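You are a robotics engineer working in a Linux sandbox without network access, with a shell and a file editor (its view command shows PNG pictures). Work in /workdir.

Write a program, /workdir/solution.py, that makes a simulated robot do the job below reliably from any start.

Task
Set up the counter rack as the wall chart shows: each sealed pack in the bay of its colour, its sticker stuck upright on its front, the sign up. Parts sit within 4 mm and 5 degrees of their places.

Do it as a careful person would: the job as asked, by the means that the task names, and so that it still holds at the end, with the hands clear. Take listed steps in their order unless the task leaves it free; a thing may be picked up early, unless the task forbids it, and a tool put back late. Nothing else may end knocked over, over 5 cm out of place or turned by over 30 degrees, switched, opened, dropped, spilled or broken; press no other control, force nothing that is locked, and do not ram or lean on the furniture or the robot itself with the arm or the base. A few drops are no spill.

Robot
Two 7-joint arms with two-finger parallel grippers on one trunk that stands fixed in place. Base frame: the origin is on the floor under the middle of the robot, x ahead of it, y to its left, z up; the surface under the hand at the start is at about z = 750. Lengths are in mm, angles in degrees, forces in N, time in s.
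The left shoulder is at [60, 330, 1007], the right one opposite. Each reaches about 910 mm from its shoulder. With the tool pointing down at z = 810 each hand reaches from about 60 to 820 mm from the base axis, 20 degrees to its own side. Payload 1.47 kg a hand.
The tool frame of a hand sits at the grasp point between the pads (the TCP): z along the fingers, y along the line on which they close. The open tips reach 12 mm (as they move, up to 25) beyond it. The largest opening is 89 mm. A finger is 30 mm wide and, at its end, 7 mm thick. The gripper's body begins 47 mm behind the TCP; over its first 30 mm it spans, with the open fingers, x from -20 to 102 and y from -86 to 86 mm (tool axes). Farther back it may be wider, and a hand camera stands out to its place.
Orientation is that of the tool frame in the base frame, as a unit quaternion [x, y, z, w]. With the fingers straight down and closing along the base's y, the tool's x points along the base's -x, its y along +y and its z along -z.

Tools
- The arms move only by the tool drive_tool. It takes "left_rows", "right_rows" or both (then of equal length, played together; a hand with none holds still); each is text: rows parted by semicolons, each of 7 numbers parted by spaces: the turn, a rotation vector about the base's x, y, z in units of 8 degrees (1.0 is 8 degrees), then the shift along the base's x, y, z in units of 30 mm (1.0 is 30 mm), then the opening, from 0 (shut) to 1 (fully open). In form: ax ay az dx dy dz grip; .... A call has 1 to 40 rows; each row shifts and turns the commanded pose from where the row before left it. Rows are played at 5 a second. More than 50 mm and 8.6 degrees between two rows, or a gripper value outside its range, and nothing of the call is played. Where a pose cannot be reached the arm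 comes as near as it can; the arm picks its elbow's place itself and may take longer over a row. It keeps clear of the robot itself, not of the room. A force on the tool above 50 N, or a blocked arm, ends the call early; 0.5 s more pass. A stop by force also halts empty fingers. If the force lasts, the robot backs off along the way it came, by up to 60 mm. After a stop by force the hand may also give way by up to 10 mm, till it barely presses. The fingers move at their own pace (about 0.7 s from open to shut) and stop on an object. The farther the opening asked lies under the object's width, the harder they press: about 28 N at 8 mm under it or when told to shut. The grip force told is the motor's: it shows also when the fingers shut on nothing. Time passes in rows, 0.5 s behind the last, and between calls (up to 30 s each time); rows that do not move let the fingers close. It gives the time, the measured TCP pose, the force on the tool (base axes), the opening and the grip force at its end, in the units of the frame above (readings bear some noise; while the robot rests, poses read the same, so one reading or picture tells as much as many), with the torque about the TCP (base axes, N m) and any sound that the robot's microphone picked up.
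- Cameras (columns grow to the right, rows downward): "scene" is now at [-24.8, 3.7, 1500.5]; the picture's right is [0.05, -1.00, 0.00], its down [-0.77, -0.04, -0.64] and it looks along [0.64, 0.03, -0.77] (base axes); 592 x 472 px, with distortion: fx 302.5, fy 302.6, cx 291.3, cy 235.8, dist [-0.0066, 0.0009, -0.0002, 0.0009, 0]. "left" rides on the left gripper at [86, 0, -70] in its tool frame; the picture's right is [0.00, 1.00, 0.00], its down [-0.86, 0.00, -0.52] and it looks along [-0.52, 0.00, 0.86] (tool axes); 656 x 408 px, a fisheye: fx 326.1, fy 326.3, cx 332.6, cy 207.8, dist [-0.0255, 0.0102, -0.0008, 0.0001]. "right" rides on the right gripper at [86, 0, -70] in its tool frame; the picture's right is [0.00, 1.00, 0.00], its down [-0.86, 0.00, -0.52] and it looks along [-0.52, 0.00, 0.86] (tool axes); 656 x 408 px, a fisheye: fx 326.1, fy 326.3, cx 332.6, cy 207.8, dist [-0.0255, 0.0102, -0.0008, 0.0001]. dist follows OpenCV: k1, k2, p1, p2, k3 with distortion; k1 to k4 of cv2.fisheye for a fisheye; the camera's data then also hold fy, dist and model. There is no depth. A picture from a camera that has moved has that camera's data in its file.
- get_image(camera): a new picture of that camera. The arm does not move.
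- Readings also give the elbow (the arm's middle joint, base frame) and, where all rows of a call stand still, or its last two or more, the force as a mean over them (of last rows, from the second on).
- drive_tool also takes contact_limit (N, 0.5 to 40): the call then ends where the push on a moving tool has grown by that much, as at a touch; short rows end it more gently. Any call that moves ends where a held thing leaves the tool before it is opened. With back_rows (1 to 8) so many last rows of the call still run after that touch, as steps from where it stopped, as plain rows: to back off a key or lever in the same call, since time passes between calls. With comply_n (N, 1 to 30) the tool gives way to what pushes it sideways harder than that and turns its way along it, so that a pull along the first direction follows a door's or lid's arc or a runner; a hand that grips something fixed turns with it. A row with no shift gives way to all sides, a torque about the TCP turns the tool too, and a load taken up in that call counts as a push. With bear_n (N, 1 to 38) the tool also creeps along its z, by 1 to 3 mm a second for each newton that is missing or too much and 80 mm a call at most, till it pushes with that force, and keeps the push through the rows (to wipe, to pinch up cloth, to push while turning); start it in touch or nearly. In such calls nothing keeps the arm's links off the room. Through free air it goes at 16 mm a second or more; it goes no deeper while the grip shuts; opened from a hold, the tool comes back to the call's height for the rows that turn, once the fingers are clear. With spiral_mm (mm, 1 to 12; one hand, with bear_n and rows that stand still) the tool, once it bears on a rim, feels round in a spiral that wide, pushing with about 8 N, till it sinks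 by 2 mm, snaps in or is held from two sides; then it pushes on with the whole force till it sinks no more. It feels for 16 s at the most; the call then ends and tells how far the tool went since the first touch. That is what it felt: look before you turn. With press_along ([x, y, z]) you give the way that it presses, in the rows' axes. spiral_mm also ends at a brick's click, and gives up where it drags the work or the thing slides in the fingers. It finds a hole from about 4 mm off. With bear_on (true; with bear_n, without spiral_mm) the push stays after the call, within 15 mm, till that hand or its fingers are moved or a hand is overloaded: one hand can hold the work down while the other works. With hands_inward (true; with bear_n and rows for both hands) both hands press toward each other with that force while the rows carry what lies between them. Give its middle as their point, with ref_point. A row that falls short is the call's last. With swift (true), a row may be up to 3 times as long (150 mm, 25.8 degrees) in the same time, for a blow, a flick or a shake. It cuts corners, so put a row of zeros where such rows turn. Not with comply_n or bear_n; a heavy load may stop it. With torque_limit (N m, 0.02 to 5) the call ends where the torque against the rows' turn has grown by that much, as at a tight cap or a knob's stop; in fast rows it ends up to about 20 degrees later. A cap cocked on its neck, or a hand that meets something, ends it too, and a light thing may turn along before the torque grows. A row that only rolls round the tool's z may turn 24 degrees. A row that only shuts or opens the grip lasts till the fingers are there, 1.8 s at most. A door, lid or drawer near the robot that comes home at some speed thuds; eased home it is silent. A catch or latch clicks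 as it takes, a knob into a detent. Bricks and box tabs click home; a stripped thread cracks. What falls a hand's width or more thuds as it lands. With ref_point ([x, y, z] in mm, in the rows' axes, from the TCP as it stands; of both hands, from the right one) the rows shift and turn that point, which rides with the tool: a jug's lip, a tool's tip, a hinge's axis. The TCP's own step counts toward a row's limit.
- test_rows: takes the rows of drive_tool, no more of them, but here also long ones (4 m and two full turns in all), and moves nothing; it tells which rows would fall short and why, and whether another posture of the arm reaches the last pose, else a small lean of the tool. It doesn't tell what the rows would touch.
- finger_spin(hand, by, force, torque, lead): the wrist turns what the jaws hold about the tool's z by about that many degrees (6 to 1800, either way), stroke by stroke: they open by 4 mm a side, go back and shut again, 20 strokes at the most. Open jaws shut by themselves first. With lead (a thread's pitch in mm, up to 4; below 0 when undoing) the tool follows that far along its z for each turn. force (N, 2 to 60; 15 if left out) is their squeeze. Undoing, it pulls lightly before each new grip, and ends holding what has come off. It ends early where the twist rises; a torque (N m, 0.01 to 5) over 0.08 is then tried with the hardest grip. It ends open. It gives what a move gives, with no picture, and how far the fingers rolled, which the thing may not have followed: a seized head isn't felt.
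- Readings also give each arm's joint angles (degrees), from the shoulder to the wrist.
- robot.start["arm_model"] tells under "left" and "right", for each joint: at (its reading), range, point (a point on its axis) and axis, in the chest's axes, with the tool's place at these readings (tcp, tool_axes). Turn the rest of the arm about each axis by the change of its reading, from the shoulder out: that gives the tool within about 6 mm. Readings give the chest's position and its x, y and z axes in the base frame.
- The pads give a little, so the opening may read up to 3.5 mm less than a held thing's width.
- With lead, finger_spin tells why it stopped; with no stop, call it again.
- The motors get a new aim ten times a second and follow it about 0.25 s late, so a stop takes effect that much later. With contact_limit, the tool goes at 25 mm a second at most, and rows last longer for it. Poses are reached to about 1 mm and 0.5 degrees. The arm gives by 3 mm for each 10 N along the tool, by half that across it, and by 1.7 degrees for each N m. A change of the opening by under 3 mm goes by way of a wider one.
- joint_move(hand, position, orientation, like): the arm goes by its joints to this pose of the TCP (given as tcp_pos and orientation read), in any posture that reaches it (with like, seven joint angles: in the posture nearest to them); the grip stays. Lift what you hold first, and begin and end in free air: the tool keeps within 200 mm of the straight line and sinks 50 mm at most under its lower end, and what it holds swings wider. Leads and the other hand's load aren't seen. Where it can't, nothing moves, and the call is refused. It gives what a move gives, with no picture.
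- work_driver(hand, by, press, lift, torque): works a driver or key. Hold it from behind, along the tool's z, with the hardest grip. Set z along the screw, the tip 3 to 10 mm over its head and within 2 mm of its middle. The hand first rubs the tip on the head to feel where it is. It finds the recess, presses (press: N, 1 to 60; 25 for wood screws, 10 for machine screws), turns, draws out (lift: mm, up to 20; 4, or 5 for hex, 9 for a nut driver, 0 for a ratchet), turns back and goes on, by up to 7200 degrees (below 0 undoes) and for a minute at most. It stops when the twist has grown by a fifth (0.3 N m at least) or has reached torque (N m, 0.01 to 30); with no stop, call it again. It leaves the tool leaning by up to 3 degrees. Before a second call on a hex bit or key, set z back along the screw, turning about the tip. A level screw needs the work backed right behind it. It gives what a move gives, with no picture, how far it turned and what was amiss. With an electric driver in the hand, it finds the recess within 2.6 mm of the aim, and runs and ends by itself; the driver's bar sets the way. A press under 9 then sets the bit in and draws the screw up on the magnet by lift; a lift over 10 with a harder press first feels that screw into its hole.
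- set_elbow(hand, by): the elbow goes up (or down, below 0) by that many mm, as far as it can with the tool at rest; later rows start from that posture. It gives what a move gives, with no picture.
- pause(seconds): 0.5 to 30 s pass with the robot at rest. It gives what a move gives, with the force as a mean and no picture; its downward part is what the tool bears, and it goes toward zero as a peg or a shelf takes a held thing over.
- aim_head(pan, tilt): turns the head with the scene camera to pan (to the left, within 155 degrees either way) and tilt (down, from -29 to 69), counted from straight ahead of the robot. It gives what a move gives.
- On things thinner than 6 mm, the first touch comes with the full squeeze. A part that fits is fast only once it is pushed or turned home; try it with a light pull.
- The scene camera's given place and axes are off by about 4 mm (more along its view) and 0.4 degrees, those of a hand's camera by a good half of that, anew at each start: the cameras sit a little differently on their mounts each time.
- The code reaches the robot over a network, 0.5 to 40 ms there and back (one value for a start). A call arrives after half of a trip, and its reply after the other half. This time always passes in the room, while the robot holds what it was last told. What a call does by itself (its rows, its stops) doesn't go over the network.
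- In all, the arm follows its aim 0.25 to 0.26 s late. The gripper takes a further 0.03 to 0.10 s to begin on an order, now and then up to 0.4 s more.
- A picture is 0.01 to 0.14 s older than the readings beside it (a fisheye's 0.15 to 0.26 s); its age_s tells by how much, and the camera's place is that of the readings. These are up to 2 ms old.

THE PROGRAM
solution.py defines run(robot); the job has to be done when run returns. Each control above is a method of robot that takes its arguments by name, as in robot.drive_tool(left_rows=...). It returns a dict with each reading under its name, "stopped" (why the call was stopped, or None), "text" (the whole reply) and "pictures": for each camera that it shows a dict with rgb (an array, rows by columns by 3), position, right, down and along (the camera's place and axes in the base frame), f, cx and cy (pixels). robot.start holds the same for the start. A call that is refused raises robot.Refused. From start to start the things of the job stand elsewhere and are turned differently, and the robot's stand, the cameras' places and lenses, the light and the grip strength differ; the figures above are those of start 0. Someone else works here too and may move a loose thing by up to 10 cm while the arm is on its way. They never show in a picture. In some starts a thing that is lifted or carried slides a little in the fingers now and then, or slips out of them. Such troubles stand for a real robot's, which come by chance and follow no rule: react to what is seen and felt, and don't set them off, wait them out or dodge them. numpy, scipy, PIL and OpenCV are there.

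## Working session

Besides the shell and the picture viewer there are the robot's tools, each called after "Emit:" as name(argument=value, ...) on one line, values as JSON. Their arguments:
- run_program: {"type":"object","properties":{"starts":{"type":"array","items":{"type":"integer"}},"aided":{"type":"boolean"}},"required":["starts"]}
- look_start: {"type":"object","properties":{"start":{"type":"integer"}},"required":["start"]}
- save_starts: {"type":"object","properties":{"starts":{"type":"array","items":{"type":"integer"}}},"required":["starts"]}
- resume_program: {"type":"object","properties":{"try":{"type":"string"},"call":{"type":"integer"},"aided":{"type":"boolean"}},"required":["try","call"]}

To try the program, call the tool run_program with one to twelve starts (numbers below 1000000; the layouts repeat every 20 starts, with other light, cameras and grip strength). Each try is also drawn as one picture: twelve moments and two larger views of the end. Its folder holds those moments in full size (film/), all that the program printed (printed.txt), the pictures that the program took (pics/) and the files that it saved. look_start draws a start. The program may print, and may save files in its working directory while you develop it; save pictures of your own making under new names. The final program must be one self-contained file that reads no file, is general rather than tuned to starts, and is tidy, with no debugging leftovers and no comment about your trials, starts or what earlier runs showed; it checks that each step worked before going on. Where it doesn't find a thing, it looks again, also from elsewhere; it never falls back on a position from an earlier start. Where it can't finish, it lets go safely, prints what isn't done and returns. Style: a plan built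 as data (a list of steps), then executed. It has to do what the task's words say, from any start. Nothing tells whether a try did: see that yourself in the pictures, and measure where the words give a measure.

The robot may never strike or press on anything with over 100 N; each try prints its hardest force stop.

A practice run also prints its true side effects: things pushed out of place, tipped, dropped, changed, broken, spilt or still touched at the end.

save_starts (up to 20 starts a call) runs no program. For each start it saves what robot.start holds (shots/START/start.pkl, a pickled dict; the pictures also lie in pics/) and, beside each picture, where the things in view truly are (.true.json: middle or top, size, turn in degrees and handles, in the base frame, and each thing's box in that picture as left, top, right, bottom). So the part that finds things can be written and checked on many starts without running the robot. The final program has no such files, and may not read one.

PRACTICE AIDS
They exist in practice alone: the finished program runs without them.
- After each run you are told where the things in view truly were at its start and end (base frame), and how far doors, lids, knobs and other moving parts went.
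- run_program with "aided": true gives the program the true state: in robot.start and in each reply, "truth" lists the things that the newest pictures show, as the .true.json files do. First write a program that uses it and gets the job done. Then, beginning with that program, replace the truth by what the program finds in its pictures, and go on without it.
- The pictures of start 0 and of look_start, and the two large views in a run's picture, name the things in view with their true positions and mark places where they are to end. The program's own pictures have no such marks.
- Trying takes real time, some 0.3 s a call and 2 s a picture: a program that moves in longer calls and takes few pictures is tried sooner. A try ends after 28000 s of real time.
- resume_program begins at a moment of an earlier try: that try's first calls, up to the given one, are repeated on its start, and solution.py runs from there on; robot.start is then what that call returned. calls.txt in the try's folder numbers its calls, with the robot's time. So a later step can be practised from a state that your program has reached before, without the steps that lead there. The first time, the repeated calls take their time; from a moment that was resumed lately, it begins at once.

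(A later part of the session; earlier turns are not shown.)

Emit:
run_program(starts=[140,141,142,143,144,145,146,147,148,149], aided=false)

```text
start 140: the program ran to its end; ended at 652 s after 366 calls; force stops 0; side effects: none; picture: runs/042_start140/film.png
truly, at the start (base frame, mm): counter rack middle [601.0, 83.0, 796.0], turned -91.0 degrees; sealed tart pack middle [560.0, 411.0, 763.0], turned -176.0 degrees; tart sticker middle [621.0, -212.0, 805.0], turned -85.0 degrees; sealed pillow biscuit pack middle [483.0, 229.0, 763.0], turned -173.0 degrees; pillow biscuit sticker middle [629.0, -312.0, 805.0], turned -85.0 degrees; sealed berry biscuit pack middle [459.0, 392.0, 763.0], turned 175.0 degrees; berry biscuit sticker middle [617.0, -162.0, 805.0], turned -85.0 degrees; sealed matcha biscuit pack middle [644.0, 352.0, 763.0], turned 177.0 degrees; matcha biscuit sticker middle [625.0, -262.0, 805.0], turned -85.0 degrees; sign post middle [445.0, 56.0, 757.0], turned -131.0 degrees; sign post middle [497.0, 17.0, 757.0], turned -143.0 degrees; shop sign middle [507.0, -229.0, 776.0], turned -94.0 degrees; weighing bowl middle [770.0, 370.0, 784.0], turned -90.0 degrees; sticker stand middle [623.0, -237.0, 780.0], turned -85.0 degrees
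truly, at the end (base frame, mm): counter rack middle [602.0, 83.0, 796.0], turned -91.0 degrees; sealed tart pack middle [601.0, 204.0, 824.0], turned -91.0 degrees; tart sticker middle [589.0, 204.0, 830.0], turned -91.0 degrees; sealed pillow biscuit pack middle [599.0, 124.0, 824.0], turned -91.0 degrees; pillow biscuit sticker middle [588.0, 125.0, 831.0], turned -91.0 degrees; sealed berry biscuit pack middle [597.0, 44.0, 824.0], turned -91.0 degrees; berry biscuit sticker middle [585.0, 43.0, 830.0], turned -91.0 degrees; sealed matcha biscuit pack middle [595.0, -36.0, 824.0], turned -91.0 degrees; matcha biscuit sticker middle [583.0, -37.0, 829.0], turned -91.0 degrees; sign post middle [649.0, 202.0, 847.0], turned -91.0 degrees; sign post middle [644.0, -38.0, 847.0], turned 89.0 degrees; shop sign middle [647.0, 83.0, 940.0], turned 89.0 degrees

start 141: the program ran to its end; ended at 673 s after 397 calls; force stops 0; side effects: none; picture: runs/042_start141/film.png
truly, at the start (base frame, mm): counter rack middle [515.0, 51.0, 796.0], turned -87.0 degrees; sealed tart pack middle [461.0, 412.0, 763.0], turned -175.0 degrees; tart sticker middle [477.0, -229.0, 805.0], turned -82.0 degrees; sealed pillow biscuit pack middle [357.0, 243.0, 763.0], turned -175.0 degrees; pillow biscuit sticker middle [491.0, -328.0, 805.0], turned -82.0 degrees; sealed berry biscuit pack middle [364.0, 408.0, 763.0], turned 20.0 degrees; berry biscuit sticker middle [470.0, -179.0, 805.0], turned -82.0 degrees; sealed matcha biscuit pack middle [548.0, 329.0, 763.0], turned 177.0 degrees; matcha biscuit sticker middle [484.0, -278.0, 805.0], turned -82.0 degrees; sign post middle [369.0, 18.0, 757.0], turned -132.0 degrees; sign post middle [409.0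, 81.0, 757.0], turned -135.0 degrees; shop sign middle [374.0, -226.0, 776.0], turned -85.0 degrees; sticker stand middle [481.0, -253.0, 780.0], turned -82.0 degrees; mix label middle [635.0, -180.0, 750.0], turned -78.0 degrees; weighing bowl middle [670.0, 370.0, 784.0], turned -90.0 degrees; tongs middle [650.0, 25.0, 765.0], turned -84.0 degrees
truly, at the end (base frame, mm): counter rack middle [516.0, 51.0, 796.0], turned -87.0 degrees; sealed tart pack middle [505.0, 171.0, 824.0], turned -87.0 degrees; tart sticker middle [493.0, 169.0, 830.0], turned -87.0 degrees; sealed pillow biscuit pack middle [509.0, 92.0, 824.0], turned -87.0 degrees; pillow biscuit sticker middle [498.0, 92.0, 830.0], turned -87.0 degrees; sealed berry biscuit pack middle [514.0, 12.0, 824.0], turned -87.0 degrees; berry biscuit sticker middle [503.0, 10.0, 831.0], turned -87.0 degrees; sealed matcha biscuit pack middle [519.0, -69.0, 824.0], turned -87.0 degrees; matcha biscuit sticker middle [508.0, -71.0, 831.0], turned -87.0 degrees; sign post middle [554.0, 174.0, 847.0], turned -87.0 degrees; sign post middle [567.0, -66.0, 847.0], turned 94.0 degrees; shop sign middle [561.0, 54.0, 940.0], turned 93.0 degrees; blue marker pen middle [647.0, -688.0, 822.0], turned -57.0 degrees; mesh pen holder middle [620.0, -716.0, 796.0], turned -86.0 degrees

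start 142: the program ran to its end; ended at 629 s after 363 calls; force stops 0; side effects: none; picture: runs/042_start142/film.png
truly, at the start (base frame, mm): counter rack middle [576.0, 125.0, 796.0], turned -88.0 degrees; sealed tart pack middle [516.0, 441.0, 763.0], turned -179.0 degrees; tart sticker middle [563.0, -195.0, 805.0], turned -97.0 degrees; sealed pillow biscuit pack middle [454.0, 294.0, 763.0], turned -180.0 degrees; pillow biscuit sticker middle [551.0, -294.0, 805.0], turned -97.0 degrees; sealed berry biscuit pack middle [424.0, 449.0, 763.0], turned 171.0 degrees; berry biscuit sticker middle [569.0, -145.0, 805.0], turned -97.0 degrees; sealed matcha biscuit pack middle [598.0, 403.0, 763.0], turned 178.0 degrees; matcha biscuit sticker middle [557.0, -244.0, 805.0], turned -97.0 degrees; sign post middle [385.0, 109.0, 757.0], turned -142.0 degrees; sign post middle [476.0, 121.0, 757.0], turned -134.0 degrees; shop sign middle [423.0, -123.0, 776.0], turned -104.0 degrees; sticker stand middle [560.0, -220.0, 780.0], turned -97.0 degrees; mix label middle [685.0, -130.0, 750.0], turned -78.0 degrees; tart label middle [735.0, -115.0, 750.0], turned -98.0 degrees; tongs middle [700.0, 75.0, 765.0], turned -84.0 degrees
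truly, at the end (base frame, mm): counter rack middle [576.0, 125.0, 796.0], turned -88.0 degrees; sealed tart pack middle [568.0, 243.0, 824.0], turned -88.0 degrees; tart sticker middle [556.0, 244.0, 831.0], turned -88.0 degrees; sealed pillow biscuit pack middle [571.0, 163.0, 824.0], turned -88.0 degrees; pillow biscuit sticker middle [559.0, 163.0, 830.0], turned -88.0 degrees; sealed berry biscuit pack middle [574.0, 85.0, 824.0], turned -88.0 degrees; berry biscuit sticker middle [562.0, 85.0, 831.0], turned -88.0 degrees; sealed matcha biscuit pack middle [577.0, 5.0, 824.0], turned -88.0 degrees; matcha biscuit sticker middle [566.0, 4.0, 832.0], turned -87.0 degrees; sign post middle [616.0, 246.0, 847.0], turned -88.0 degrees; sign post middle [626.0, 7.0, 847.0], turned 93.0 degrees; shop sign middle [622.0, 127.0, 940.0], turned 92.0 degrees; blue marker pen middle [697.0, -638.0, 822.0], turned -57.0 degrees

start 143: the program ran to its end; ended at 618 s after 356 calls; force stops 0; side effects: none; picture: runs/042_start143/film.png
truly, at the start (base frame, mm): counter rack middle [534.0, 38.0, 796.0], turned -89.0 degrees; sealed tart pack middle [469.0, 369.0, 763.0], turned -176.0 degrees; tart sticker middle [500.0, -260.0, 805.0], turned -108.0 degrees; sealed pillow biscuit pack middle [371.0, 193.0, 763.0], turned 60.0 degrees; pillow biscuit sticker middle [469.0, -355.0, 805.0], turned -108.0 degrees; sealed berry biscuit pack middle [355.0, 370.0, 763.0], turned 12.0 degrees; berry biscuit sticker middle [515.0, -213.0, 805.0], turned -108.0 degrees; sealed matcha biscuit pack middle [548.0, 303.0, 763.0], turned 178.0 degrees; matcha biscuit sticker middle [484.0, -308.0, 805.0], turned -108.0 degrees; sign post middle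 [344.0, -41.0, 757.0], turned -116.0 degrees; sign post middle [414.0, -13.0, 757.0], turned -122.0 degrees; shop sign middle [389.0, -290.0, 776.0], turned -97.0 degrees; sticker stand middle [492.0, -284.0, 780.0], turned -108.0 degrees; weighing bowl middle [670.0, 320.0, 784.0], turned -90.0 degrees; mix label middle [635.0, -230.0, 750.0], turned -78.0 degrees; tongs middle [650.0, -25.0, 765.0], turned -84.0 degrees
truly, at the end (base frame, mm): counter rack middle [535.0, 38.0, 796.0], turned -89.0 degrees; sealed tart pack middle [529.0, 158.0, 824.0], turned -89.0 degrees; tart sticker middle [517.0, 159.0, 830.0], turned -89.0 degrees; sealed pillow biscuit pack middle [530.0, 79.0, 824.0], turned -89.0 degrees; pillow biscuit sticker middle [518.0, 79.0, 830.0], turned -89.0 degrees; sealed berry biscuit pack middle [531.0, -1.0, 824.0], turned -89.0 degrees; berry biscuit sticker middle [520.0, -2.0, 830.0], turned -89.0 degrees; sealed matcha biscuit pack middle [533.0, -81.0, 824.0], turned -89.0 degrees; matcha biscuit sticker middle [521.0, -82.0, 831.0], turned -89.0 degrees; sign post middle [582.0, -82.0, 847.0], turned 91.0 degrees; sign post middle [578.0, 159.0, 847.0], turned -89.0 degrees; shop sign middle [580.0, 39.0, 940.0], turned 91.0 degrees; blue marker pen middle [647.0, -738.0, 822.0], turned -57.0 degrees; sticker stand middle [492.0, -284.0, 780.0], turned -108.0 degrees

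start 144: the program ran to its end; ended at 661 s after 373 calls; force stops 0; side effects: none; picture: runs/042_start144/film.png
truly, at the start (base frame, mm): counter rack middle [676.0, 18.0, 796.0], turned -89.0 degrees; sealed tart pack middle [613.0, 355.0, 763.0], turned -180.0 degrees; tart sticker middle [699.0, -254.0, 805.0], turned -88.0 degrees; sealed pillow biscuit pack middle [538.0, 181.0, 763.0], turned -153.0 degrees; pillow biscuit sticker middle [703.0, -354.0, 805.0], turned -88.0 degrees; sealed berry biscuit pack middle [539.0, 370.0, 763.0], turned -180.0 degrees; berry biscuit sticker middle [698.0, -205.0, 805.0], turned -88.0 degrees; sealed matcha biscuit pack middle [693.0, 311.0, 763.0], turned -8.0 degrees; matcha biscuit sticker middle [701.0, -304.0, 805.0], turned -88.0 degrees; sign post middle [504.0, 12.0, 757.0], turned -120.0 degrees; sign post middle [566.0, 14.0, 757.0], turned -130.0 degrees; shop sign middle [627.0, -302.0, 776.0], turned -89.0 degrees; sticker stand middle [700.0, -279.0, 780.0], turned -88.0 degrees
truly, at the end (base frame, mm): counter rack middle [676.0, 18.0, 796.0], turned -89.0 degrees; sealed tart pack middle [670.0, 138.0, 824.0], turned -89.0 degrees; tart sticker middle [659.0, 138.0, 831.0], turned -90.0 degrees; sealed pillow biscuit pack middle [672.0, 58.0, 824.0], turned -89.0 degrees; pillow biscuit sticker middle [660.0, 58.0, 831.0], turned -89.0 degrees; sealed berry biscuit pack middle [673.0, -22.0, 824.0], turned -89.0 degrees; berry biscuit sticker middle [662.0, -22.0, 831.0], turned -89.0 degrees; sealed matcha biscuit pack middle [674.0, -102.0, 824.0], turned -89.0 degrees; matcha biscuit sticker middle [663.0, -103.0, 831.0], turned -89.0 degrees; sign post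 middle [719.0, 139.0, 847.0], turned -89.0 degrees; sign post middle [723.0, -101.0, 847.0], turned -89.0 degrees; shop sign middle [721.0, 19.0, 940.0], turned -89.0 degrees; batch card middle [270.0, 828.0, 871.0], turned -4.0 degrees

start 145: the program ran to its end; ended at 617 s after 354 calls; force stops 0; side effects: none; picture: runs/042_start145/film.png
truly, at the start (base frame, mm): counter rack middle [574.0, -42.0, 796.0], turned -93.0 degrees; sealed tart pack middle [505.0, 312.0, 763.0], turned -167.0 degrees; tart sticker middle [567.0, -321.0, 805.0], turned -109.0 degrees; sealed pillow biscuit pack middle [430.0, 144.0, 763.0], turned 15.0 degrees; pillow biscuit sticker middle [534.0, -416.0, 805.0], turned -109.0 degrees; sealed berry biscuit pack middle [414.0, 303.0, 763.0], turned -177.0 degrees; berry biscuit sticker middle [583.0, -274.0, 805.0], turned -109.0 degrees; sealed matcha biscuit pack middle [598.0, 253.0, 763.0], turned 178.0 degrees; matcha biscuit sticker middle [550.0, -369.0, 805.0], turned -109.0 degrees; sign post middle [398.0, -51.0, 757.0], turned -119.0 degrees; sign post middle [468.0, -49.0, 757.0], turned -125.0 degrees; shop sign middle [435.0, -297.0, 776.0], turned -95.0 degrees; sticker stand middle [559.0, -345.0, 780.0], turned -109.0 degrees; mix label middle [685.0, -280.0, 750.0], turned -78.0 degrees; tongs middle [700.0, -75.0, 765.0], turned -84.0 degrees; tart label middle [735.0, -265.0, 750.0], turned -98.0 degrees
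truly, at the end (base frame, mm): counter rack middle [575.0, -42.0, 796.0], turned -93.0 degrees; sealed tart pack middle [578.0, 79.0, 824.0], turned -93.0 degrees; tart sticker middle [566.0, 80.0, 831.0], turned -93.0 degrees; sealed pillow biscuit pack middle [573.0, -1.0, 824.0], turned -93.0 degrees; pillow biscuit sticker middle [562.0, -1.0, 831.0], turned -93.0 degrees; sealed berry biscuit pack middle [569.0, -80.0, 824.0], turned -93.0 degrees; berry biscuit sticker middle [557.0, -80.0, 830.0], turned -93.0 degrees; sealed matcha biscuit pack middle [564.0, -161.0, 824.0], turned -93.0 degrees; matcha biscuit sticker middle [554.0, -161.0, 832.0], turned -93.0 degrees; sign post middle [613.0, -164.0, 847.0], turned 87.0 degrees; sign post middle [626.0, 76.0, 847.0], turned -93.0 degrees; shop sign middle [620.0, -44.0, 940.0], turned 87.0 degrees; sticker stand middle [558.0, -345.0, 780.0], turned -109.0 degrees

start 146: the program ran to its end; ended at 651 s after 385 calls; force stops 0; side effects: none; picture: runs/042_start146/film.png
truly, at the start (base frame, mm): counter rack middle [671.0, -26.0, 796.0], turned -93.0 degrees; sealed tart pack middle [609.0, 282.0, 763.0], turned -178.0 degrees; tart sticker middle [616.0, -336.0, 805.0], turned -79.0 degrees; sealed pillow biscuit pack middle [529.0, 126.0, 763.0], turned -172.0 degrees; pillow biscuit sticker middle [635.0, -434.0, 805.0], turned -79.0 degrees; sealed berry biscuit pack middle [517.0, 297.0, 763.0], turned -174.0 degrees; berry biscuit sticker middle [607.0, -287.0, 805.0], turned -79.0 degrees; sealed matcha biscuit pack middle [691.0, 296.0, 763.0], turned 175.0 degrees; matcha biscuit sticker middle [625.0, -385.0, 805.0], turned -79.0 degrees; sign post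 middle [492.0, -83.0, 757.0], turned -134.0 degrees; sign post middle [564.0, -42.0, 757.0], turned -133.0 degrees; shop sign middle [515.0, -322.0, 776.0], turned -99.0 degrees; sticker stand middle [621.0, -361.0, 780.0], turned -79.0 degrees; mix label middle [785.0, -280.0, 750.0], turned -78.0 degrees
truly, at the end (base frame, mm): counter rack middle [671.0, -26.0, 796.0], turned -93.0 degrees; sealed tart pack middle [674.0, 94.0, 824.0], turned -93.0 degrees; tart sticker middle [663.0, 94.0, 831.0], turned -93.0 degrees; sealed pillow biscuit pack middle [670.0, 15.0, 824.0], turned -93.0 degrees; pillow biscuit sticker middle [658.0, 17.0, 830.0], turned -93.0 degrees; sealed berry biscuit pack middle [666.0, -65.0, 824.0], turned -93.0 degrees; berry biscuit sticker middle [654.0, -66.0, 831.0], turned -93.0 degrees; sealed matcha biscuit pack middle [661.0, -147.0, 824.0], turned -93.0 degrees; matcha biscuit sticker middle [650.0, -146.0, 831.0], turned -93.0 degrees; sign post middle [723.0, 91.0, 847.0], turned 87.0 degrees; sign post middle [710.0, -149.0, 847.0], turned 87.0 degrees; shop sign middle [717.0, -29.0, 940.0], turned 87.0 degrees; batch card middle [270.0, 778.0, 871.0], turned -4.0 degrees
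seat the third pack: the fingers didn't get round the tart pack

start 147: the program ran to its end; ended at 655 s after 381 calls; force stops 0; side effects: none; picture: runs/042_start147/film.png
truly, at the start (base frame, mm): counter rack middle [628.0, -66.0, 796.0], turned -92.0 degrees; sealed tart pack middle [539.0, 254.0, 763.0], turned 174.0 degrees; tart sticker middle [669.0, -371.0, 805.0], turned -90.0 degrees; sealed pillow biscuit pack middle [482.0, 109.0, 763.0], turned 125.0 degrees; pillow biscuit sticker middle [668.0, -471.0, 805.0], turned -90.0 degrees; sealed berry biscuit pack middle [451.0, 254.0, 763.0], turned -178.0 degrees; berry biscuit sticker middle [669.0, -321.0, 805.0], turned -90.0 degrees; sealed matcha biscuit pack middle [647.0, 232.0, 763.0], turned 180.0 degrees; matcha biscuit sticker middle [668.0, -421.0, 805.0], turned -90.0 degrees; sign post middle [458.0, -147.0, 757.0], turned -132.0 degrees; sign post middle [517.0, -62.0, 757.0], turned -123.0 degrees; shop sign middle [539.0, -392.0, 776.0], turned -84.0 degrees; sticker stand middle [668.0, -396.0, 780.0], turned -90.0 degrees; mix label middle [735.0, -330.0, 750.0], turned -78.0 degrees; tart label middle [785.0, -315.0, 750.0], turned -98.0 degrees; tongs middle [750.0, -124.0, 765.0], turned -84.0 degrees
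truly, at the end (base frame, mm): counter rack middle [629.0, -66.0, 796.0], turned -92.0 degrees; sealed tart pack middle [630.0, 53.0, 824.0], turned -92.0 degrees; tart sticker middle [619.0, 55.0, 832.0], turned -92.0 degrees; sealed pillow biscuit pack middle [626.0, -25.0, 824.0], turned -92.0 degrees; pillow biscuit sticker middle [615.0, -25.0, 831.0], turned -92.0 degrees; sealed berry biscuit pack middle [623.0, -105.0, 824.0], turned -92.0 degrees; berry biscuit sticker middle [612.0, -105.0, 831.0], turned -92.0 degrees; sealed matcha biscuit pack middle [620.0, -185.0, 824.0], turned -92.0 degrees; matcha biscuit sticker middle [608.0, -185.0, 830.0], turned -92.0 degrees; sign post middle [669.0, -188.0, 847.0], turned 88.0 degrees; sign post middle [679.0, 52.0, 847.0], turned -92.0 degrees; shop sign middle [674.0, -68.0, 940.0], turned 88.0 degrees
seat the third pack: the fingers didn't get round the tart pack

start 148: the program ran to its end; ended at 629 s after 362 calls; force stops 0; side effects: none; picture: runs/042_start148/film.png
truly, at the start (base frame, mm): counter rack middle [613.0, -59.0, 796.0], turned -80.0 degrees; sealed tart pack middle [555.0, 292.0, 763.0], turned 179.0 degrees; tart sticker middle [618.0, -331.0, 805.0], turned -126.0 degrees; sealed pillow biscuit pack middle [474.0, 142.0, 763.0], turned 177.0 degrees; pillow biscuit sticker middle [559.0, -412.0, 805.0], turned -126.0 degrees; sealed berry biscuit pack middle [462.0, 292.0, 763.0], turned 166.0 degrees; berry biscuit sticker middle [647.0, -291.0, 805.0], turned -126.0 degrees; sealed matcha biscuit pack middle [641.0, 209.0, 763.0], turned -179.0 degrees; matcha biscuit sticker middle [588.0, -372.0, 805.0], turned -126.0 degrees; sign post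 middle [430.0, -39.0, 757.0], turned -114.0 degrees; sign post middle [477.0, -18.0, 757.0], turned -116.0 degrees; shop sign middle [452.0, -318.0, 776.0], turned -81.0 degrees; tongs middle [750.0, -75.0, 765.0], turned -84.0 degrees; sticker stand middle [603.0, -352.0, 780.0], turned -126.0 degrees; weighing bowl middle [770.0, 270.0, 784.0], turned -90.0 degrees
truly, at the end (base frame, mm): counter rack middle [614.0, -59.0, 796.0], turned -80.0 degrees; sealed tart pack middle [590.0, 59.0, 824.0], turned -80.0 degrees; tart sticker middle [578.0, 57.0, 829.0], turned -81.0 degrees; sealed pillow biscuit pack middle [604.0, -21.0, 824.0], turned -80.0 degrees; pillow biscuit sticker middle [592.0, -22.0, 831.0], turned -81.0 degrees; sealed berry biscuit pack middle [617.0, -98.0, 824.0], turned -80.0 degrees; berry biscuit sticker middle [606.0, -101.0, 832.0], turned -80.0 degrees; sealed matcha biscuit pack middle [630.0, -178.0, 824.0], turned -80.0 degrees; matcha biscuit sticker middle [619.0, -180.0, 832.0], turned -80.0 degrees; sign post middle [638.0, 67.0, 847.0], turned -80.0 degrees; sign post middle [678.0, -169.0, 847.0], turned 100.0 degrees; shop sign middle [657.0, -50.0, 940.0], turned 100.0 degrees

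start 149: the program ran to its end; ended at 626 s after 374 calls; force stops 0; side effects: none; picture: runs/042_start149/film.png
truly, at the start (base frame, mm): counter rack middle [565.0, -1.0, 796.0], turned -82.0 degrees; sealed tart pack middle [516.0, 318.0, 763.0], turned 178.0 degrees; tart sticker middle [532.0, -318.0, 805.0], turned -67.0 degrees; sealed pillow biscuit pack middle [436.0, 141.0, 763.0], turned -175.0 degrees; pillow biscuit sticker middle [571.0, -410.0, 805.0], turned -67.0 degrees; sealed berry biscuit pack middle [425.0, 274.0, 763.0], turned -177.0 degrees; berry biscuit sticker middle [513.0, -272.0, 805.0], turned -67.0 degrees; sealed matcha biscuit pack middle [592.0, 279.0, 763.0], turned -179.0 degrees; matcha biscuit sticker middle [552.0, -364.0, 805.0], turned -67.0 degrees; sign post middle [386.0, -19.0, 757.0], turned -139.0 degrees; sign post middle [430.0, -40.0, 757.0], turned -113.0 degrees; shop sign middle [439.0, -293.0, 776.0], turned -90.0 degrees; sticker stand middle [542.0, -341.0, 780.0], turned -67.0 degrees; weighing bowl middle [720.0, 270.0, 784.0], turned -90.0 degrees; mix label middle [685.0, -280.0, 750.0], turned -78.0 degrees; tongs middle [700.0, -75.0, 765.0], turned -84.0 degrees
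truly, at the end (base frame, mm): counter rack middle [565.0, -1.0, 796.0], turned -82.0 degrees; sealed tart pack middle [546.0, 116.0, 824.0], turned -82.0 degrees; tart sticker middle [534.0, 116.0, 831.0], turned -82.0 degrees; sealed pillow biscuit pack middle [556.0, 38.0, 824.0], turned -82.0 degrees; pillow biscuit sticker middle [545.0, 36.0, 831.0], turned -82.0 degrees; sealed berry biscuit pack middle [567.0, -41.0, 824.0], turned -82.0 degrees; berry biscuit sticker middle [555.0, -43.0, 830.0], turned -82.0 degrees; sealed matcha biscuit pack middle [577.0, -120.0, 824.0], turned -82.0 degrees; matcha biscuit sticker middle [566.0, -122.0, 831.0], turned -82.0 degrees; sign post middle [626.0, -115.0, 847.0], turned 98.0 degrees; sign post middle [594.0, 124.0, 847.0], turned -82.0 degrees; shop sign middle [610.0, 5.0, 940.0], turned -82.0 degrees; sticker stand middle [542.0, -341.0, 780.0], turned -68.0 degrees
```

```bash
cd /workdir && ls runs/042_start140 runs/042_start140/film && cp solution.py tmp/solution_042.py && cat runs/042_start14*/printed.txt; head -5 runs/042_start140/calls.txt | cut -c1-200
```

```text
runs/042_start140:
calls.txt
film
film.png
pics
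printed.txt
solution.py

runs/042_start140/film:
00_0s.png
01_30s.png
02_59s.png
03_98s.png
04_128s.png
05_164s.png
06_207s.png
07_258s.png
08_326s.png
09_437s.png
10_543s.png
11_652s.png
seat the third pack: the fingers didn't get round the tart pack
seat the third pack: the fingers didn't get round the tart pack
1 0.1 s test_rows
2 2.0 s drive_tool
3 3.1 s pause
4 3.1 s get_image
5 9.7 s joint_move
```

View /workdir/runs/042_start148/film.png

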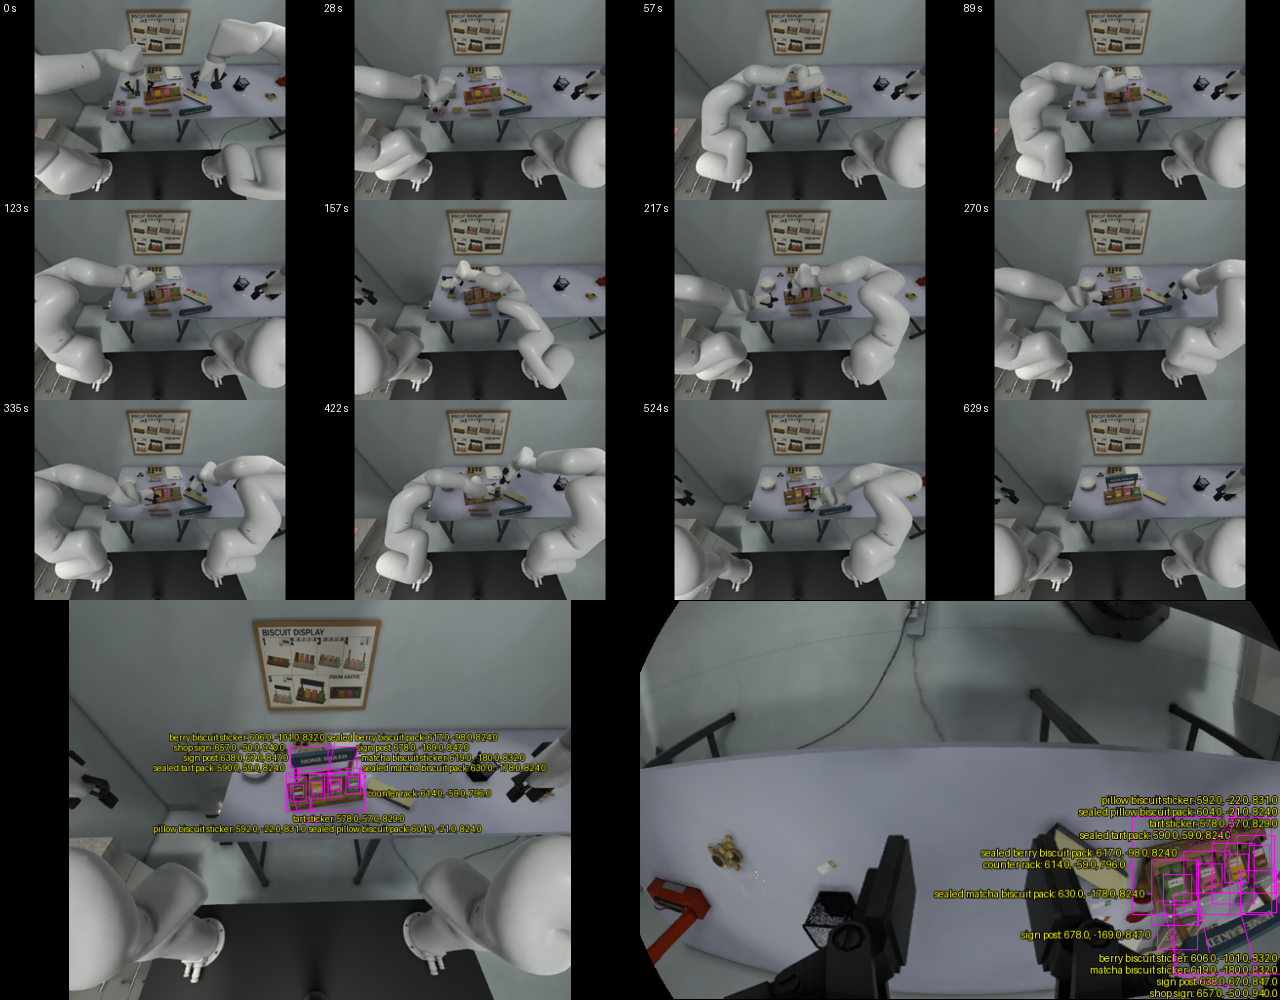

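```bash
cd /workdir && cat > tmp/chk.py <<'EOF'
# usage: rows "start | rack x y yaw | pack x y z yaw sticker x y z yaw (x4) | post x y z | post x y z | sign x y z yaw"
import sys,numpy as np
def R(a): a=np.radians(a); return np.array([[np.cos(a),-np.sin(a),0],[np.sin(a),np.cos(a),0],[0,0,1]])
c,s=np.cos(np.radians(60)),np.sin(np.radians(60)); B=np.array([[1,0,0],[0,c,-s],[0,s,c]])
for line in open(sys.argv[1]):
    if not line.strip(): continue
    f=[np.array(p.split(),float) for p in line.split('|')]
    o=np.array([*f[1][:2],750]); yaw=f[1][2]; loc=lambda p:R(yaw).T@(p[:3]-o)
    pk=[];st=[];an=[]
    for m,g in zip((-120,-40,40,120),f[2:6]):
        seat=np.array([0,21.2,91.3])+B@(m,-27.8,13)
        pk.append(np.linalg.norm(loc(g[:3])-seat)); st.append(np.linalg.norm(loc(g[4:7])-loc(g[:3])-B@(0,0,13.2))); an.append(2*abs(g[7]-g[3]))
    po=[min(np.linalg.norm(loc(g)-(x,45,97)) for x in(-120,120)) for g in f[6:8]]
    print(int(f[0][0]),'packs',np.round(pk,1),'stickers',np.round(st,1),'turn',max(an),'posts',np.round(po,1),'sign %.1f'%np.linalg.norm(loc(f[8])-(0,45,190)),(f[8][3]-yaw+90)%180-90)
EOF
cat > tmp/r042.txt <<'EOF'
140|602 83 -91|601 204 824 -91 589 204 830 -91|599 124 824 -91 588 125 831 -91|597 44 824 -91 585 43 830 -91|595 -36 824 -91 583 -37 829 -91|649 202 847|644 -38 847|647 83 940 89
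141|516 51 -87|505 171 824 -87 493 169 830 -87|509 92 824 -87 498 92 830 -87|514 12 824 -87 503 10 831 -87|519 -69 824 -87 508 -71 831 -87|554 174 847|567 -66 847|561 54 940 93
142|576 125 -88|568 243 824 -88 556 244 831 -88|571 163 824 -88 559 163 830 -88|574 85 824 -88 562 85 831 -88|577 5 824 -88 566 4 832 -87|616 246 847|626 7 847|622 127 940 92
143|535 38 -89|529 158 824 -89 517 159 830 -89|530 79 824 -89 518 79 830 -89|531 -1 824 -89 520 -2 830 -89|533 -81 824 -89 521 -82 831 -89|582 -82 847|578 159 847|580 39 940 91
144|676 18 -89|670 138 824 -89 659 138 831 -90|672 58 824 -89 660 58 831 -89|673 -22 824 -89 662 -22 831 -89|674 -102 824 -89 663 -103 831 -89|719 139 847|723 -101 847|721 19 940 -89
145|575 -42 -93|578 79 824 -93 566 80 831 -93|573 -1 824 -93 562 -1 831 -93|569 -80 824 -93 557 -80 830 -93|564 -161 824 -93 554 -161 832 -93|613 -164 847|626 76 847|620 -44 940 87
146|671 -26 -93|674 94 824 -93 663 94 831 -93|670 15 824 -93 658 17 830 -93|666 -65 824 -93 654 -66 831 -93|661 -147 824 -93 650 -146 831 -93|723 91 847|710 -149 847|717 -29 940 87
147|629 -66 -92|630 53 824 -92 619 55 832 -92|626 -25 824 -92 615 -25 831 -92|623 -105 824 -92 612 -105 831 -92|620 -185 824 -92 608 -185 830 -92|669 -188 847|679 52 847|674 -68 940 88
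148|614 -59 -80|590 59 824 -80 578 57 829 -81|604 -21 824 -80 592 -22 831 -81|617 -98 824 -80 606 -101 832 -80|630 -178 824 -80 619 -180 832 -80|638 67 847|678 -169 847|657 -50 940 100
149|565 -1 -82|546 116 824 -82 534 116 831 -82|556 38 824 -82 545 36 831 -82|567 -41 824 -82 555 -43 830 -82|577 -120 824 -82 566 -122 831 -82|626 -115 847|594 124 847|610 5 940 -82
EOF
python3 tmp/chk.py tmp/r042.txt; ls runs/042_start146/pics | head -60 | tr '\n' ' '; sed -n 45,100p runs/042_start146/calls.txt | tr '\n' ';'
```

```text
140 packs [1.3 1.  1.  1.3] stickers [0.9 1.  1.5 2.1] turn 0.0 posts [0.2 0.9] sign 0.8 0.0
141 packs [0.9 1.6 1.2 0.7] stickers [1.6 0.9 1.5 1.5] turn 0.0 posts [1.  0.5] sign 0.6 0.0
142 packs [1.8 1.9 0.6 0.8] stickers [1.6 0.9 0.8 1.6] turn 2.0 posts [0.9 0.9] sign 1.1 0.0
143 packs [0.3 1.2 1.3 1.1] stickers [1.5 0.9 1.1 1.1] turn 0.0 posts [0.8 0.3] sign 0.2 0.0
144 packs [0.3 0.7 0.4 0.3] stickers [0.6 0.7 0.6 1. ] turn 2.0 posts [0.3 0.2] sign 0.2 0.0
145 packs [1.2 0.9 1.8 1. ] stickers [0.8 0.8 1.  2.1] turn 0.0 posts [0.7 0.6] sign 0.4 0.0
146 packs [0.7 1.2 1.3 1.4] stickers [0.8 1.6 1.7 0.7] turn 0.0 posts [0.9 0.9] sign 1.2 0.0
147 packs [1.3 1.  1.1 1.2] stickers [2.2 0.7 0.7 0.9] turn 0.0 posts [0.9 0.9] sign 0.4 0.0
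148 packs [0.9 1.1 1.1 1. ] stickers [1.8 1.3 1.7 1.4] turn 2.0 posts [0.5 1.2] sign 1.8 0.0
149 packs [2.1 0.6 0.5 0.9] stickers [1.8 0.7 1.  0.7] turn 0.0 posts [1.5 1.1] sign 0.5 0.0
000_left.json 000_left.png 000_right.json 000_right.png 000_scene.json 000_scene.png 004_right.json 004_right.png 010_left.json 010_left.png 014_left.json 014_left.png 021_left.json 021_left.png 027_left.json 027_left.png 033_left.json 033_left.png 037_left.json 037_left.png 043_left.json 043_left.png 050_left.json 050_left.png 056_left.json 056_left.png 062_left.json 062_left.png 066_left.json 066_left.png 072_left.json 072_left.png 079_left.json 079_left.png 085_left.json 085_left.png 095_right.json 095_right.png 101_left.json 101_left.png 105_left.json 105_left.png 112_left.json 112_left.png 117_left.json 117_left.png 123_left.json 123_left.png 126_left.json 126_left.png 132_left.json 132_left.png 138_left.json 138_left.png 145_left.json 145_left.png 149_left.json 149_left.png 155_left.json 155_left.png 45 75.4 s get_image;46 77.3 s drive_tool;47 85.8 s drive_tool;48 87.5 s drive_tool;49 88.5 s pause;50 88.5 s get_image;51 90.8 s drive_tool;52 91.8 s pause;53 91.8 s get_image;54 94.7 s drive_tool;55 96.0 s drive_tool;56 97.9 s drive_tool;57 98.9 s pause;58 98.9 s get_image;59 101.4 s drive_tool;60 106.7 s joint_move;61 108.6 s drive_tool;62 109.6 s pause;63 109.6 s get_image;64 109.8 s test_rows;65 110.9 s drive_tool;66 114.0 s drive_tool;67 115.1 s pause;68 115.1 s get_image;69 117.0 s drive_tool;70 118.7 s drive_tool;71 118.7 s test_rows;72 122.2 s drive_tool;73 123.5 s set_elbow;74 130.0 s joint_move;75 131.0 s pause;76 131.0 s get_image;77 137.5 s joint_move;78 144.2 s joint_move;79 145.2 s pause;80 145.2 s get_image;81 152.1 s joint_move;82 153.1 s pause;83 153.1 s get_image;84 153.2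 s test_rows;85 155.5 s drive_tool;86 157.6 s test_rows;87 160.9 s drive_tool;88 161.9 s pause;89 161.9 s get_image;90 162.0 s test_rows;91 163.1 s drive_tool;92 166.2 s drive_tool;93 167.2 s pause;94 167.2 s get_image;95 168.7 s drive_tool;96 177.2 s drive_tool;97 178.1 s drive_tool;98 179.2 s pause;99 179.2 s get_image;100 181.4 s drive_tool;
```

```bash
cd /workdir && for s in 146 147; do ls runs/042_start$s/pics/*.png | wc -l; grep get_image runs/042_start$s/calls.txt | awk '{printf "%s ",$1}' | cut -c1-120; echo; ls runs/042_start$s/pics/*.png | xargs -n1 basename | sed -n 4,26p | tr '\n' ' '; echo; done; cat runs/042_start146/pics/062_left.json | head -c 900
```

```text
75
4 9 12 17 22 27 30 35 40 45 50 53 58 63 68 76 80 83 89 94 99 102 107 112 118 122 127 132 135 140 146 150 157 172 179 183

004_right.png 010_left.png 014_left.png 021_left.png 027_left.png 033_left.png 037_left.png 043_left.png 050_left.png 056_left.png 062_left.png 066_left.png 072_left.png 079_left.png 085_left.png 095_right.png 101_left.png 105_left.png 112_left.png 117_left.png 123_left.png 126_left.png 132_left.png 
75
4 9 12 17 22 27 30 35 40 45 49 52 57 62 67 75 79 82 88 93 98 101 106 109 112 117 123 127 132 137 140 145 152 156 163 178

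004_right.png 010_left.png 014_left.png 021_left.png 027_left.png 033_left.png 037_left.png 043_left.png 050_left.png 056_left.png 061_left.png 065_left.png 071_left.png 077_left.png 083_left.png 093_right.png 099_left.png 103_left.png 110_left.png 115_left.png 121_left.png 124_left.png 130_left.png 
{"position": [557.5, 18.6, 894.8], "right": [0.0526, 0.9986, -0.0024], "down": [0.4792, -0.0232, 0.8774], "along": [0.8762, -0.0474, -0.4797], "f": 326.1, "cx": 332.6, "cy": 207.8, "fy": 326.3, "dist": [-0.0255, 0.0102, -0.0008, 0.0001], "model": "fisheye", "age_s": 0.226}
```

```bash
cd /workdir && cat > tmp/m.py <<'EOF'
import cv2,numpy as np
a=[cv2.imread(f'/workdir/runs/042_start146/pics/{n}_left.png') for n in('079','085','112','117')]+[cv2.imread(f'/workdir/runs/042_start147/pics/{n}_left.png') for n in('077','083','110','115')]
a=[cv2.resize(np.clip(x*1.5,0,255).astype(np.uint8),None,fx=.75,fy=.75,interpolation=cv2.INTER_AREA) for x in a]
cv2.imwrite('/workdir/tmp/o.png',np.vstack([np.hstack(a[:4]),np.hstack(a[4:])]))
EOF
python3 tmp/m.py
```

```text
(no output)
```

View /workdir/tmp/o.png

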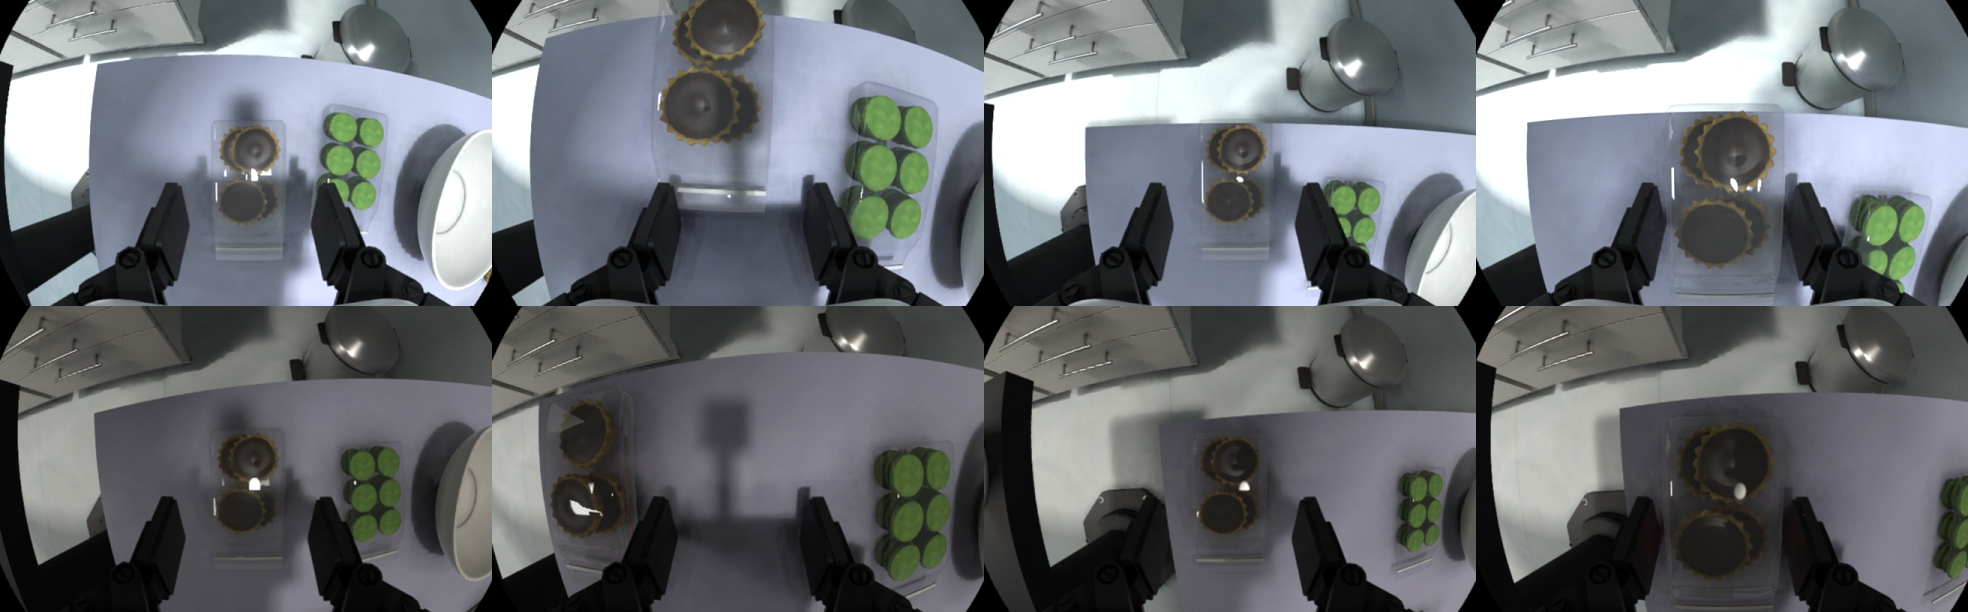

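```bash
cd /workdir && cat tmp/d2.py; OMP_NUM_THREADS=1 ./py tmp/d2.py 034 035 036 037 038 039 040 2>&1 | cut -c1-220 | tail -30
```

```text
exec(open('dev.py').read())
import re
for d in sorted(sum([glob.glob(f'/workdir/runs/{r}*') for r in sys.argv[1:]],[])):
    if not os.path.exists(d+'/log.txt'): continue
    L=open(d+'/log.txt').read().split('\n'); last=None; name=None
    for i,l in enumerate(L):
        if l.startswith("E plan ('"): name=l.split("'")[1]
        if ' pic ' in l: last=int(l.split()[0][1:])
        if '  #' in l and ('left the tool' in l or 'thud' in l):
            nm={'post':'sign post','sign':'shop sign'}.get(name) or 'sealed %s pack'%NAMES[name.split()[0]]
            at=np.array(re.search(r'\[(.*?)\]',l)[1].split(),float)
            before=[t for t in load(d+'/%03d.pkl'%last)[1] or [] if t['name']==nm]; after={}
            for m in [x for x in L[i:] if ' pic ' in x][:3]:
                for t in load(d+'/%03d.pkl'%int(m.split()[0][1:]))[1] or []:
                    if t['name']==nm: after[tuple(np.round(t['centre'],-1))]=t
            f=lambda ts:' '.join('%s y%d t%d'%(np.int_(t['centre']),t['yaw'],t['tilt']) for t in ts)
            print(d[-12:],name,'real' if 'left the tool' in l else 'forced',np.int_(at),'|',f(before),'->',f(after.values()))
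037_start111 tart pack real [461 379 836] | [458 396 763] y-177 t0 -> [459 395 763] y-177 t0
039_start127 post real [526  13 912] | [ 458 -147  757] y-132 t90 [517 -62 757] y-123 t90 -> [ 458 -147  757] y-132 t90 [521 -39 757] y-86 t90
040_start130 pillow pack real [504 237 812] | [489 257 763] y-127 t0 -> [491 260 763] y-132 t0
040_start135 sign real [ 617 -320  868] | [ 608 -356  776] y-99 t0 -> [ 606 -353  776] y-99 t0
```

```bash
cd /workdir && grep -l "left the tool" runs/*/log.txt | tr '\n' ' '; echo; grep -H "left the tool" runs/*/log.txt | cut -c1-170; ls runs | sed 's/_.*//' | uniq -c | tr '\n' ' '
```

```text
runs/027_start49/log.txt runs/028_start51/log.txt runs/030_start46/log.txt runs/030_start76/log.txt runs/031_start81/log.txt runs/031_start85/log.txt runs/031_start88/log.txt runs/032_start93/log.txt runs/037_start111/log.txt runs/039_start127/log.txt runs/040_start130/log.txt runs/040_start135/log.txt runs/041_start10/log.txt 
runs/027_start49/log.txt:  #57 drive l carry_out/install [428 140 863] F [0.8, -0.3, 0.1] w 48.6 STOP stopped in row 10 (left hand): the held thing left the tool 
runs/027_start49/log.txt:E TROUBLE the left hand didn't arrive (stopped in row 10 (left hand): the held thing left the tool; the commanded pose is now the measured one)
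runs/027_start49/log.txt:E >> seat the second pack: the left hand didn't arrive (stopped in row 10 (left hand): the held thing left the tool; the commanded pose is now th
runs/028_start51/log.txt:  #286 drive l carry_out/install [380 147 913] F [1.7, 0.4, 0.1] w 0.1 STOP stopped in row 13 (left hand): the held thing left the tool 
runs/028_start51/log.txt:E TROUBLE the left hand didn't arrive (stopped in row 13 (left hand): the held thing left the tool; the commanded pose is now the measured one)
runs/028_start51/log.txt:E >> stand the left post: the left hand didn't arrive (stopped in row 13 (left hand): the held thing left the tool; the commanded pose is now the
runs/030_start46/log.txt:  #158 drive l carry_out/install [561 184 828] F [1.0, 0.8, -0.3] w 48.2 STOP stopped in row 15 (left hand): the held thing left the tool 
runs/030_start46/log.txt:E TROUBLE the left hand didn't arrive (stopped in row 15 (left hand): the held thing left the tool; the commanded pose is now the measured one)
runs/030_start46/log.txt:E >> seat the last pack: the left hand didn't arrive (stopped in row 15 (left hand): the held thing left the tool; the commanded pose is now the 
runs/030_start76/log.txt:  #308 drive r carry_out/install [511   0 892] F [1.4, -1.0, 1.6] w 0.3 STOP stopped in row 11 (right hand): the held thing left the tool heard: 
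runs/030_start76/log.txt:E TROUBLE the right hand didn't arrive (stopped in row 11 (right hand): the held thing left the tool; the commanded pose is now the measured one)
runs/030_start76/log.txt:E >> stand the right post: the right hand didn't arrive (stopped in row 11 (right hand): the held thing left the tool; the commanded pose is now 
runs/031_start81/log.txt:  #277 drive l carry_out/install [387   5 858] F [1.4, 0.5, 0.9] w 0.0 STOP stopped in row 9 (left hand): the held thing left the tool 
runs/031_start81/log.txt:E TROUBLE the left hand didn't arrive (stopped in row 9 (left hand): the held thing left the tool; the commanded pose is now the measured one)
runs/031_start81/log.txt:E >> stand the left post: the left hand didn't arrive (stopped in row 9 (left hand): the held thing left the tool; the commanded pose is now the 
runs/031_start81/log.txt:  #383 drive r carry_out/install [ 401 -188  876] F [-0.2, 0.5, 1.2] w 0.0 STOP stopped in row 10 (right hand): the held thing left the tool 
runs/031_start81/log.txt:E TROUBLE the right hand didn't arrive (stopped in row 10 (right hand): the held thing left the tool; the commanded pose is now the measured one)
runs/031_start81/log.txt:E >> put up the sign: the right hand didn't arrive (stopped in row 10 (right hand): the held thing left the tool; the commanded pose is now the m
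runs/031_start85/log.txt:  #336 drive r carry_out/install [ 456 -259  874] F [-0.1, -0.2, -0.3] w 0.2 STOP stopped in row 9 (right hand): the held thing left the tool 
runs/031_start85/log.txt:E TROUBLE the right hand didn't arrive (stopped in row 9 (right hand): the held thing left the tool; the commanded pose is now the measured one)
runs/031_start85/log.txt:E >> put up the sign: the right hand didn't arrive (stopped in row 9 (right hand): the held thing left the tool; the commanded pose is now the me
runs/031_start88/log.txt:  #258 drive l carry_out/install [500 -58 870] F [1.5, -0.3, 1.1] w 0.0 STOP stopped in row 9 (left hand): the held thing left the tool 
runs/031_start88/log.txt:E TROUBLE the left hand didn't arrive (stopped in row 9 (left hand): the held thing left the tool; the commanded pose is now the measured one)
runs/031_start88/log.txt:E >> stand the left post: the left hand didn't arrive (stopped in row 9 (left hand): the held thing left the tool; the commanded pose is now the 
runs/032_start93/log.txt:  #275 drive l install [343  52 888] F [0.6, -0.2, 0.1] w 0.2 STOP stopped in row 11 (left hand): the held thing left the tool 
runs/032_start93/log.txt:E TROUBLE the left hand didn't arrive (stopped in row 11 (left hand): the held thing left the tool; the commanded pose is now the measured one)
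runs/032_start93/log.txt:E >> stand the left post: the left hand didn't arrive (stopped in row 11 (left hand): the held thing left the tool; the commanded pose is now the
runs/037_start111/log.txt:  #119 drive l carry_out/install [461 379 836] F [0.1, -0.1, 1.0] w 48.5 STOP stopped in row 7 (left hand): the held thing left the tool 
runs/037_start111/log.txt:E TROUBLE the left hand didn't arrive (stopped in row 7 (left hand): the held thing left the tool; the commanded pose is now the measured one)
runs/037_start111/log.txt:E >> seat the third pack: the left hand didn't arrive (stopped in row 7 (left hand): the held thing left the tool; the commanded pose is now the
runs/039_start127/log.txt:  #285 drive l carry_out/install [526  13 912] F [0.4, -0.1, -0.2] w 0.3 STOP stopped in row 12 (left hand): the held thing left the tool heard:
runs/039_start127/log.txt:E TROUBLE the left hand didn't arrive (stopped in row 12 (left hand): the held thing left the tool; the commanded pose is now the measured one)
runs/039_start127/log.txt:E >> stand the left post: the left hand didn't arrive (stopped in row 12 (left hand): the held thing left the tool; the commanded pose is now th
runs/040_start130/log.txt:  #48 drive l carry_out/install [504 237 812] F [0.4, 0.0, 0.3] w 48.1 STOP stopped in row 9 (left hand): the held thing left the tool 
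runs/040_start130/log.txt:E TROUBLE the left hand didn't arrive (stopped in row 9 (left hand): the held thing left the tool; the commanded pose is now the measured one)
runs/040_start130/log.txt:E >> seat the second pack: the left hand didn't arrive (stopped in row 9 (left hand): the held thing left the tool; the commanded pose is now th
runs/040_start135/log.txt:  #336 drive r carry_out/install [ 617 -320  868] F [-0.4, -1.1, 0.5] w 0.2 STOP stopped in row 9 (right hand): the held thing left the tool 
runs/040_start135/log.txt:E TROUBLE the right hand didn't arrive (stopped in row 9 (right hand): the held thing left the tool; the commanded pose is now the measured one)
runs/040_start135/log.txt:E >> put up the sign: the right hand didn't arrive (stopped in row 9 (right hand): the held thing left the tool; the commanded pose is now the m
runs/041_start10/log.txt:  #371 drive l install [577 291 916] F [0.3, -0.3, -0.1] w 48.4 STOP stopped in row 12 (left hand): the held thing left the tool 
runs/041_start10/log.txt:E TROUBLE the left hand didn't arrive (stopped in row 12 (left hand): the held thing left the tool; the commanded pose is now the measured one)
runs/041_start10/log.txt:E >> seat the last pack: the left hand didn't arrive (stopped in row 12 (left hand): the held thing left the tool; the commanded pose is now the 
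      1 002       1 003       1 004       1 005       1 006       1 007       1 008       1 009       1 010       1 011       1 012       1 013       1 014       1 015       1 016       1 017       1 018       1 019       1 020       1 021       1 022      10 023       2 024       4 025       8 026       4 027      10 028       1 029      10 030      10 031       6 032      10 033       2 034       1 035       1 036      10 037       1 038      10 039      12 040       8 041      10 042 
```

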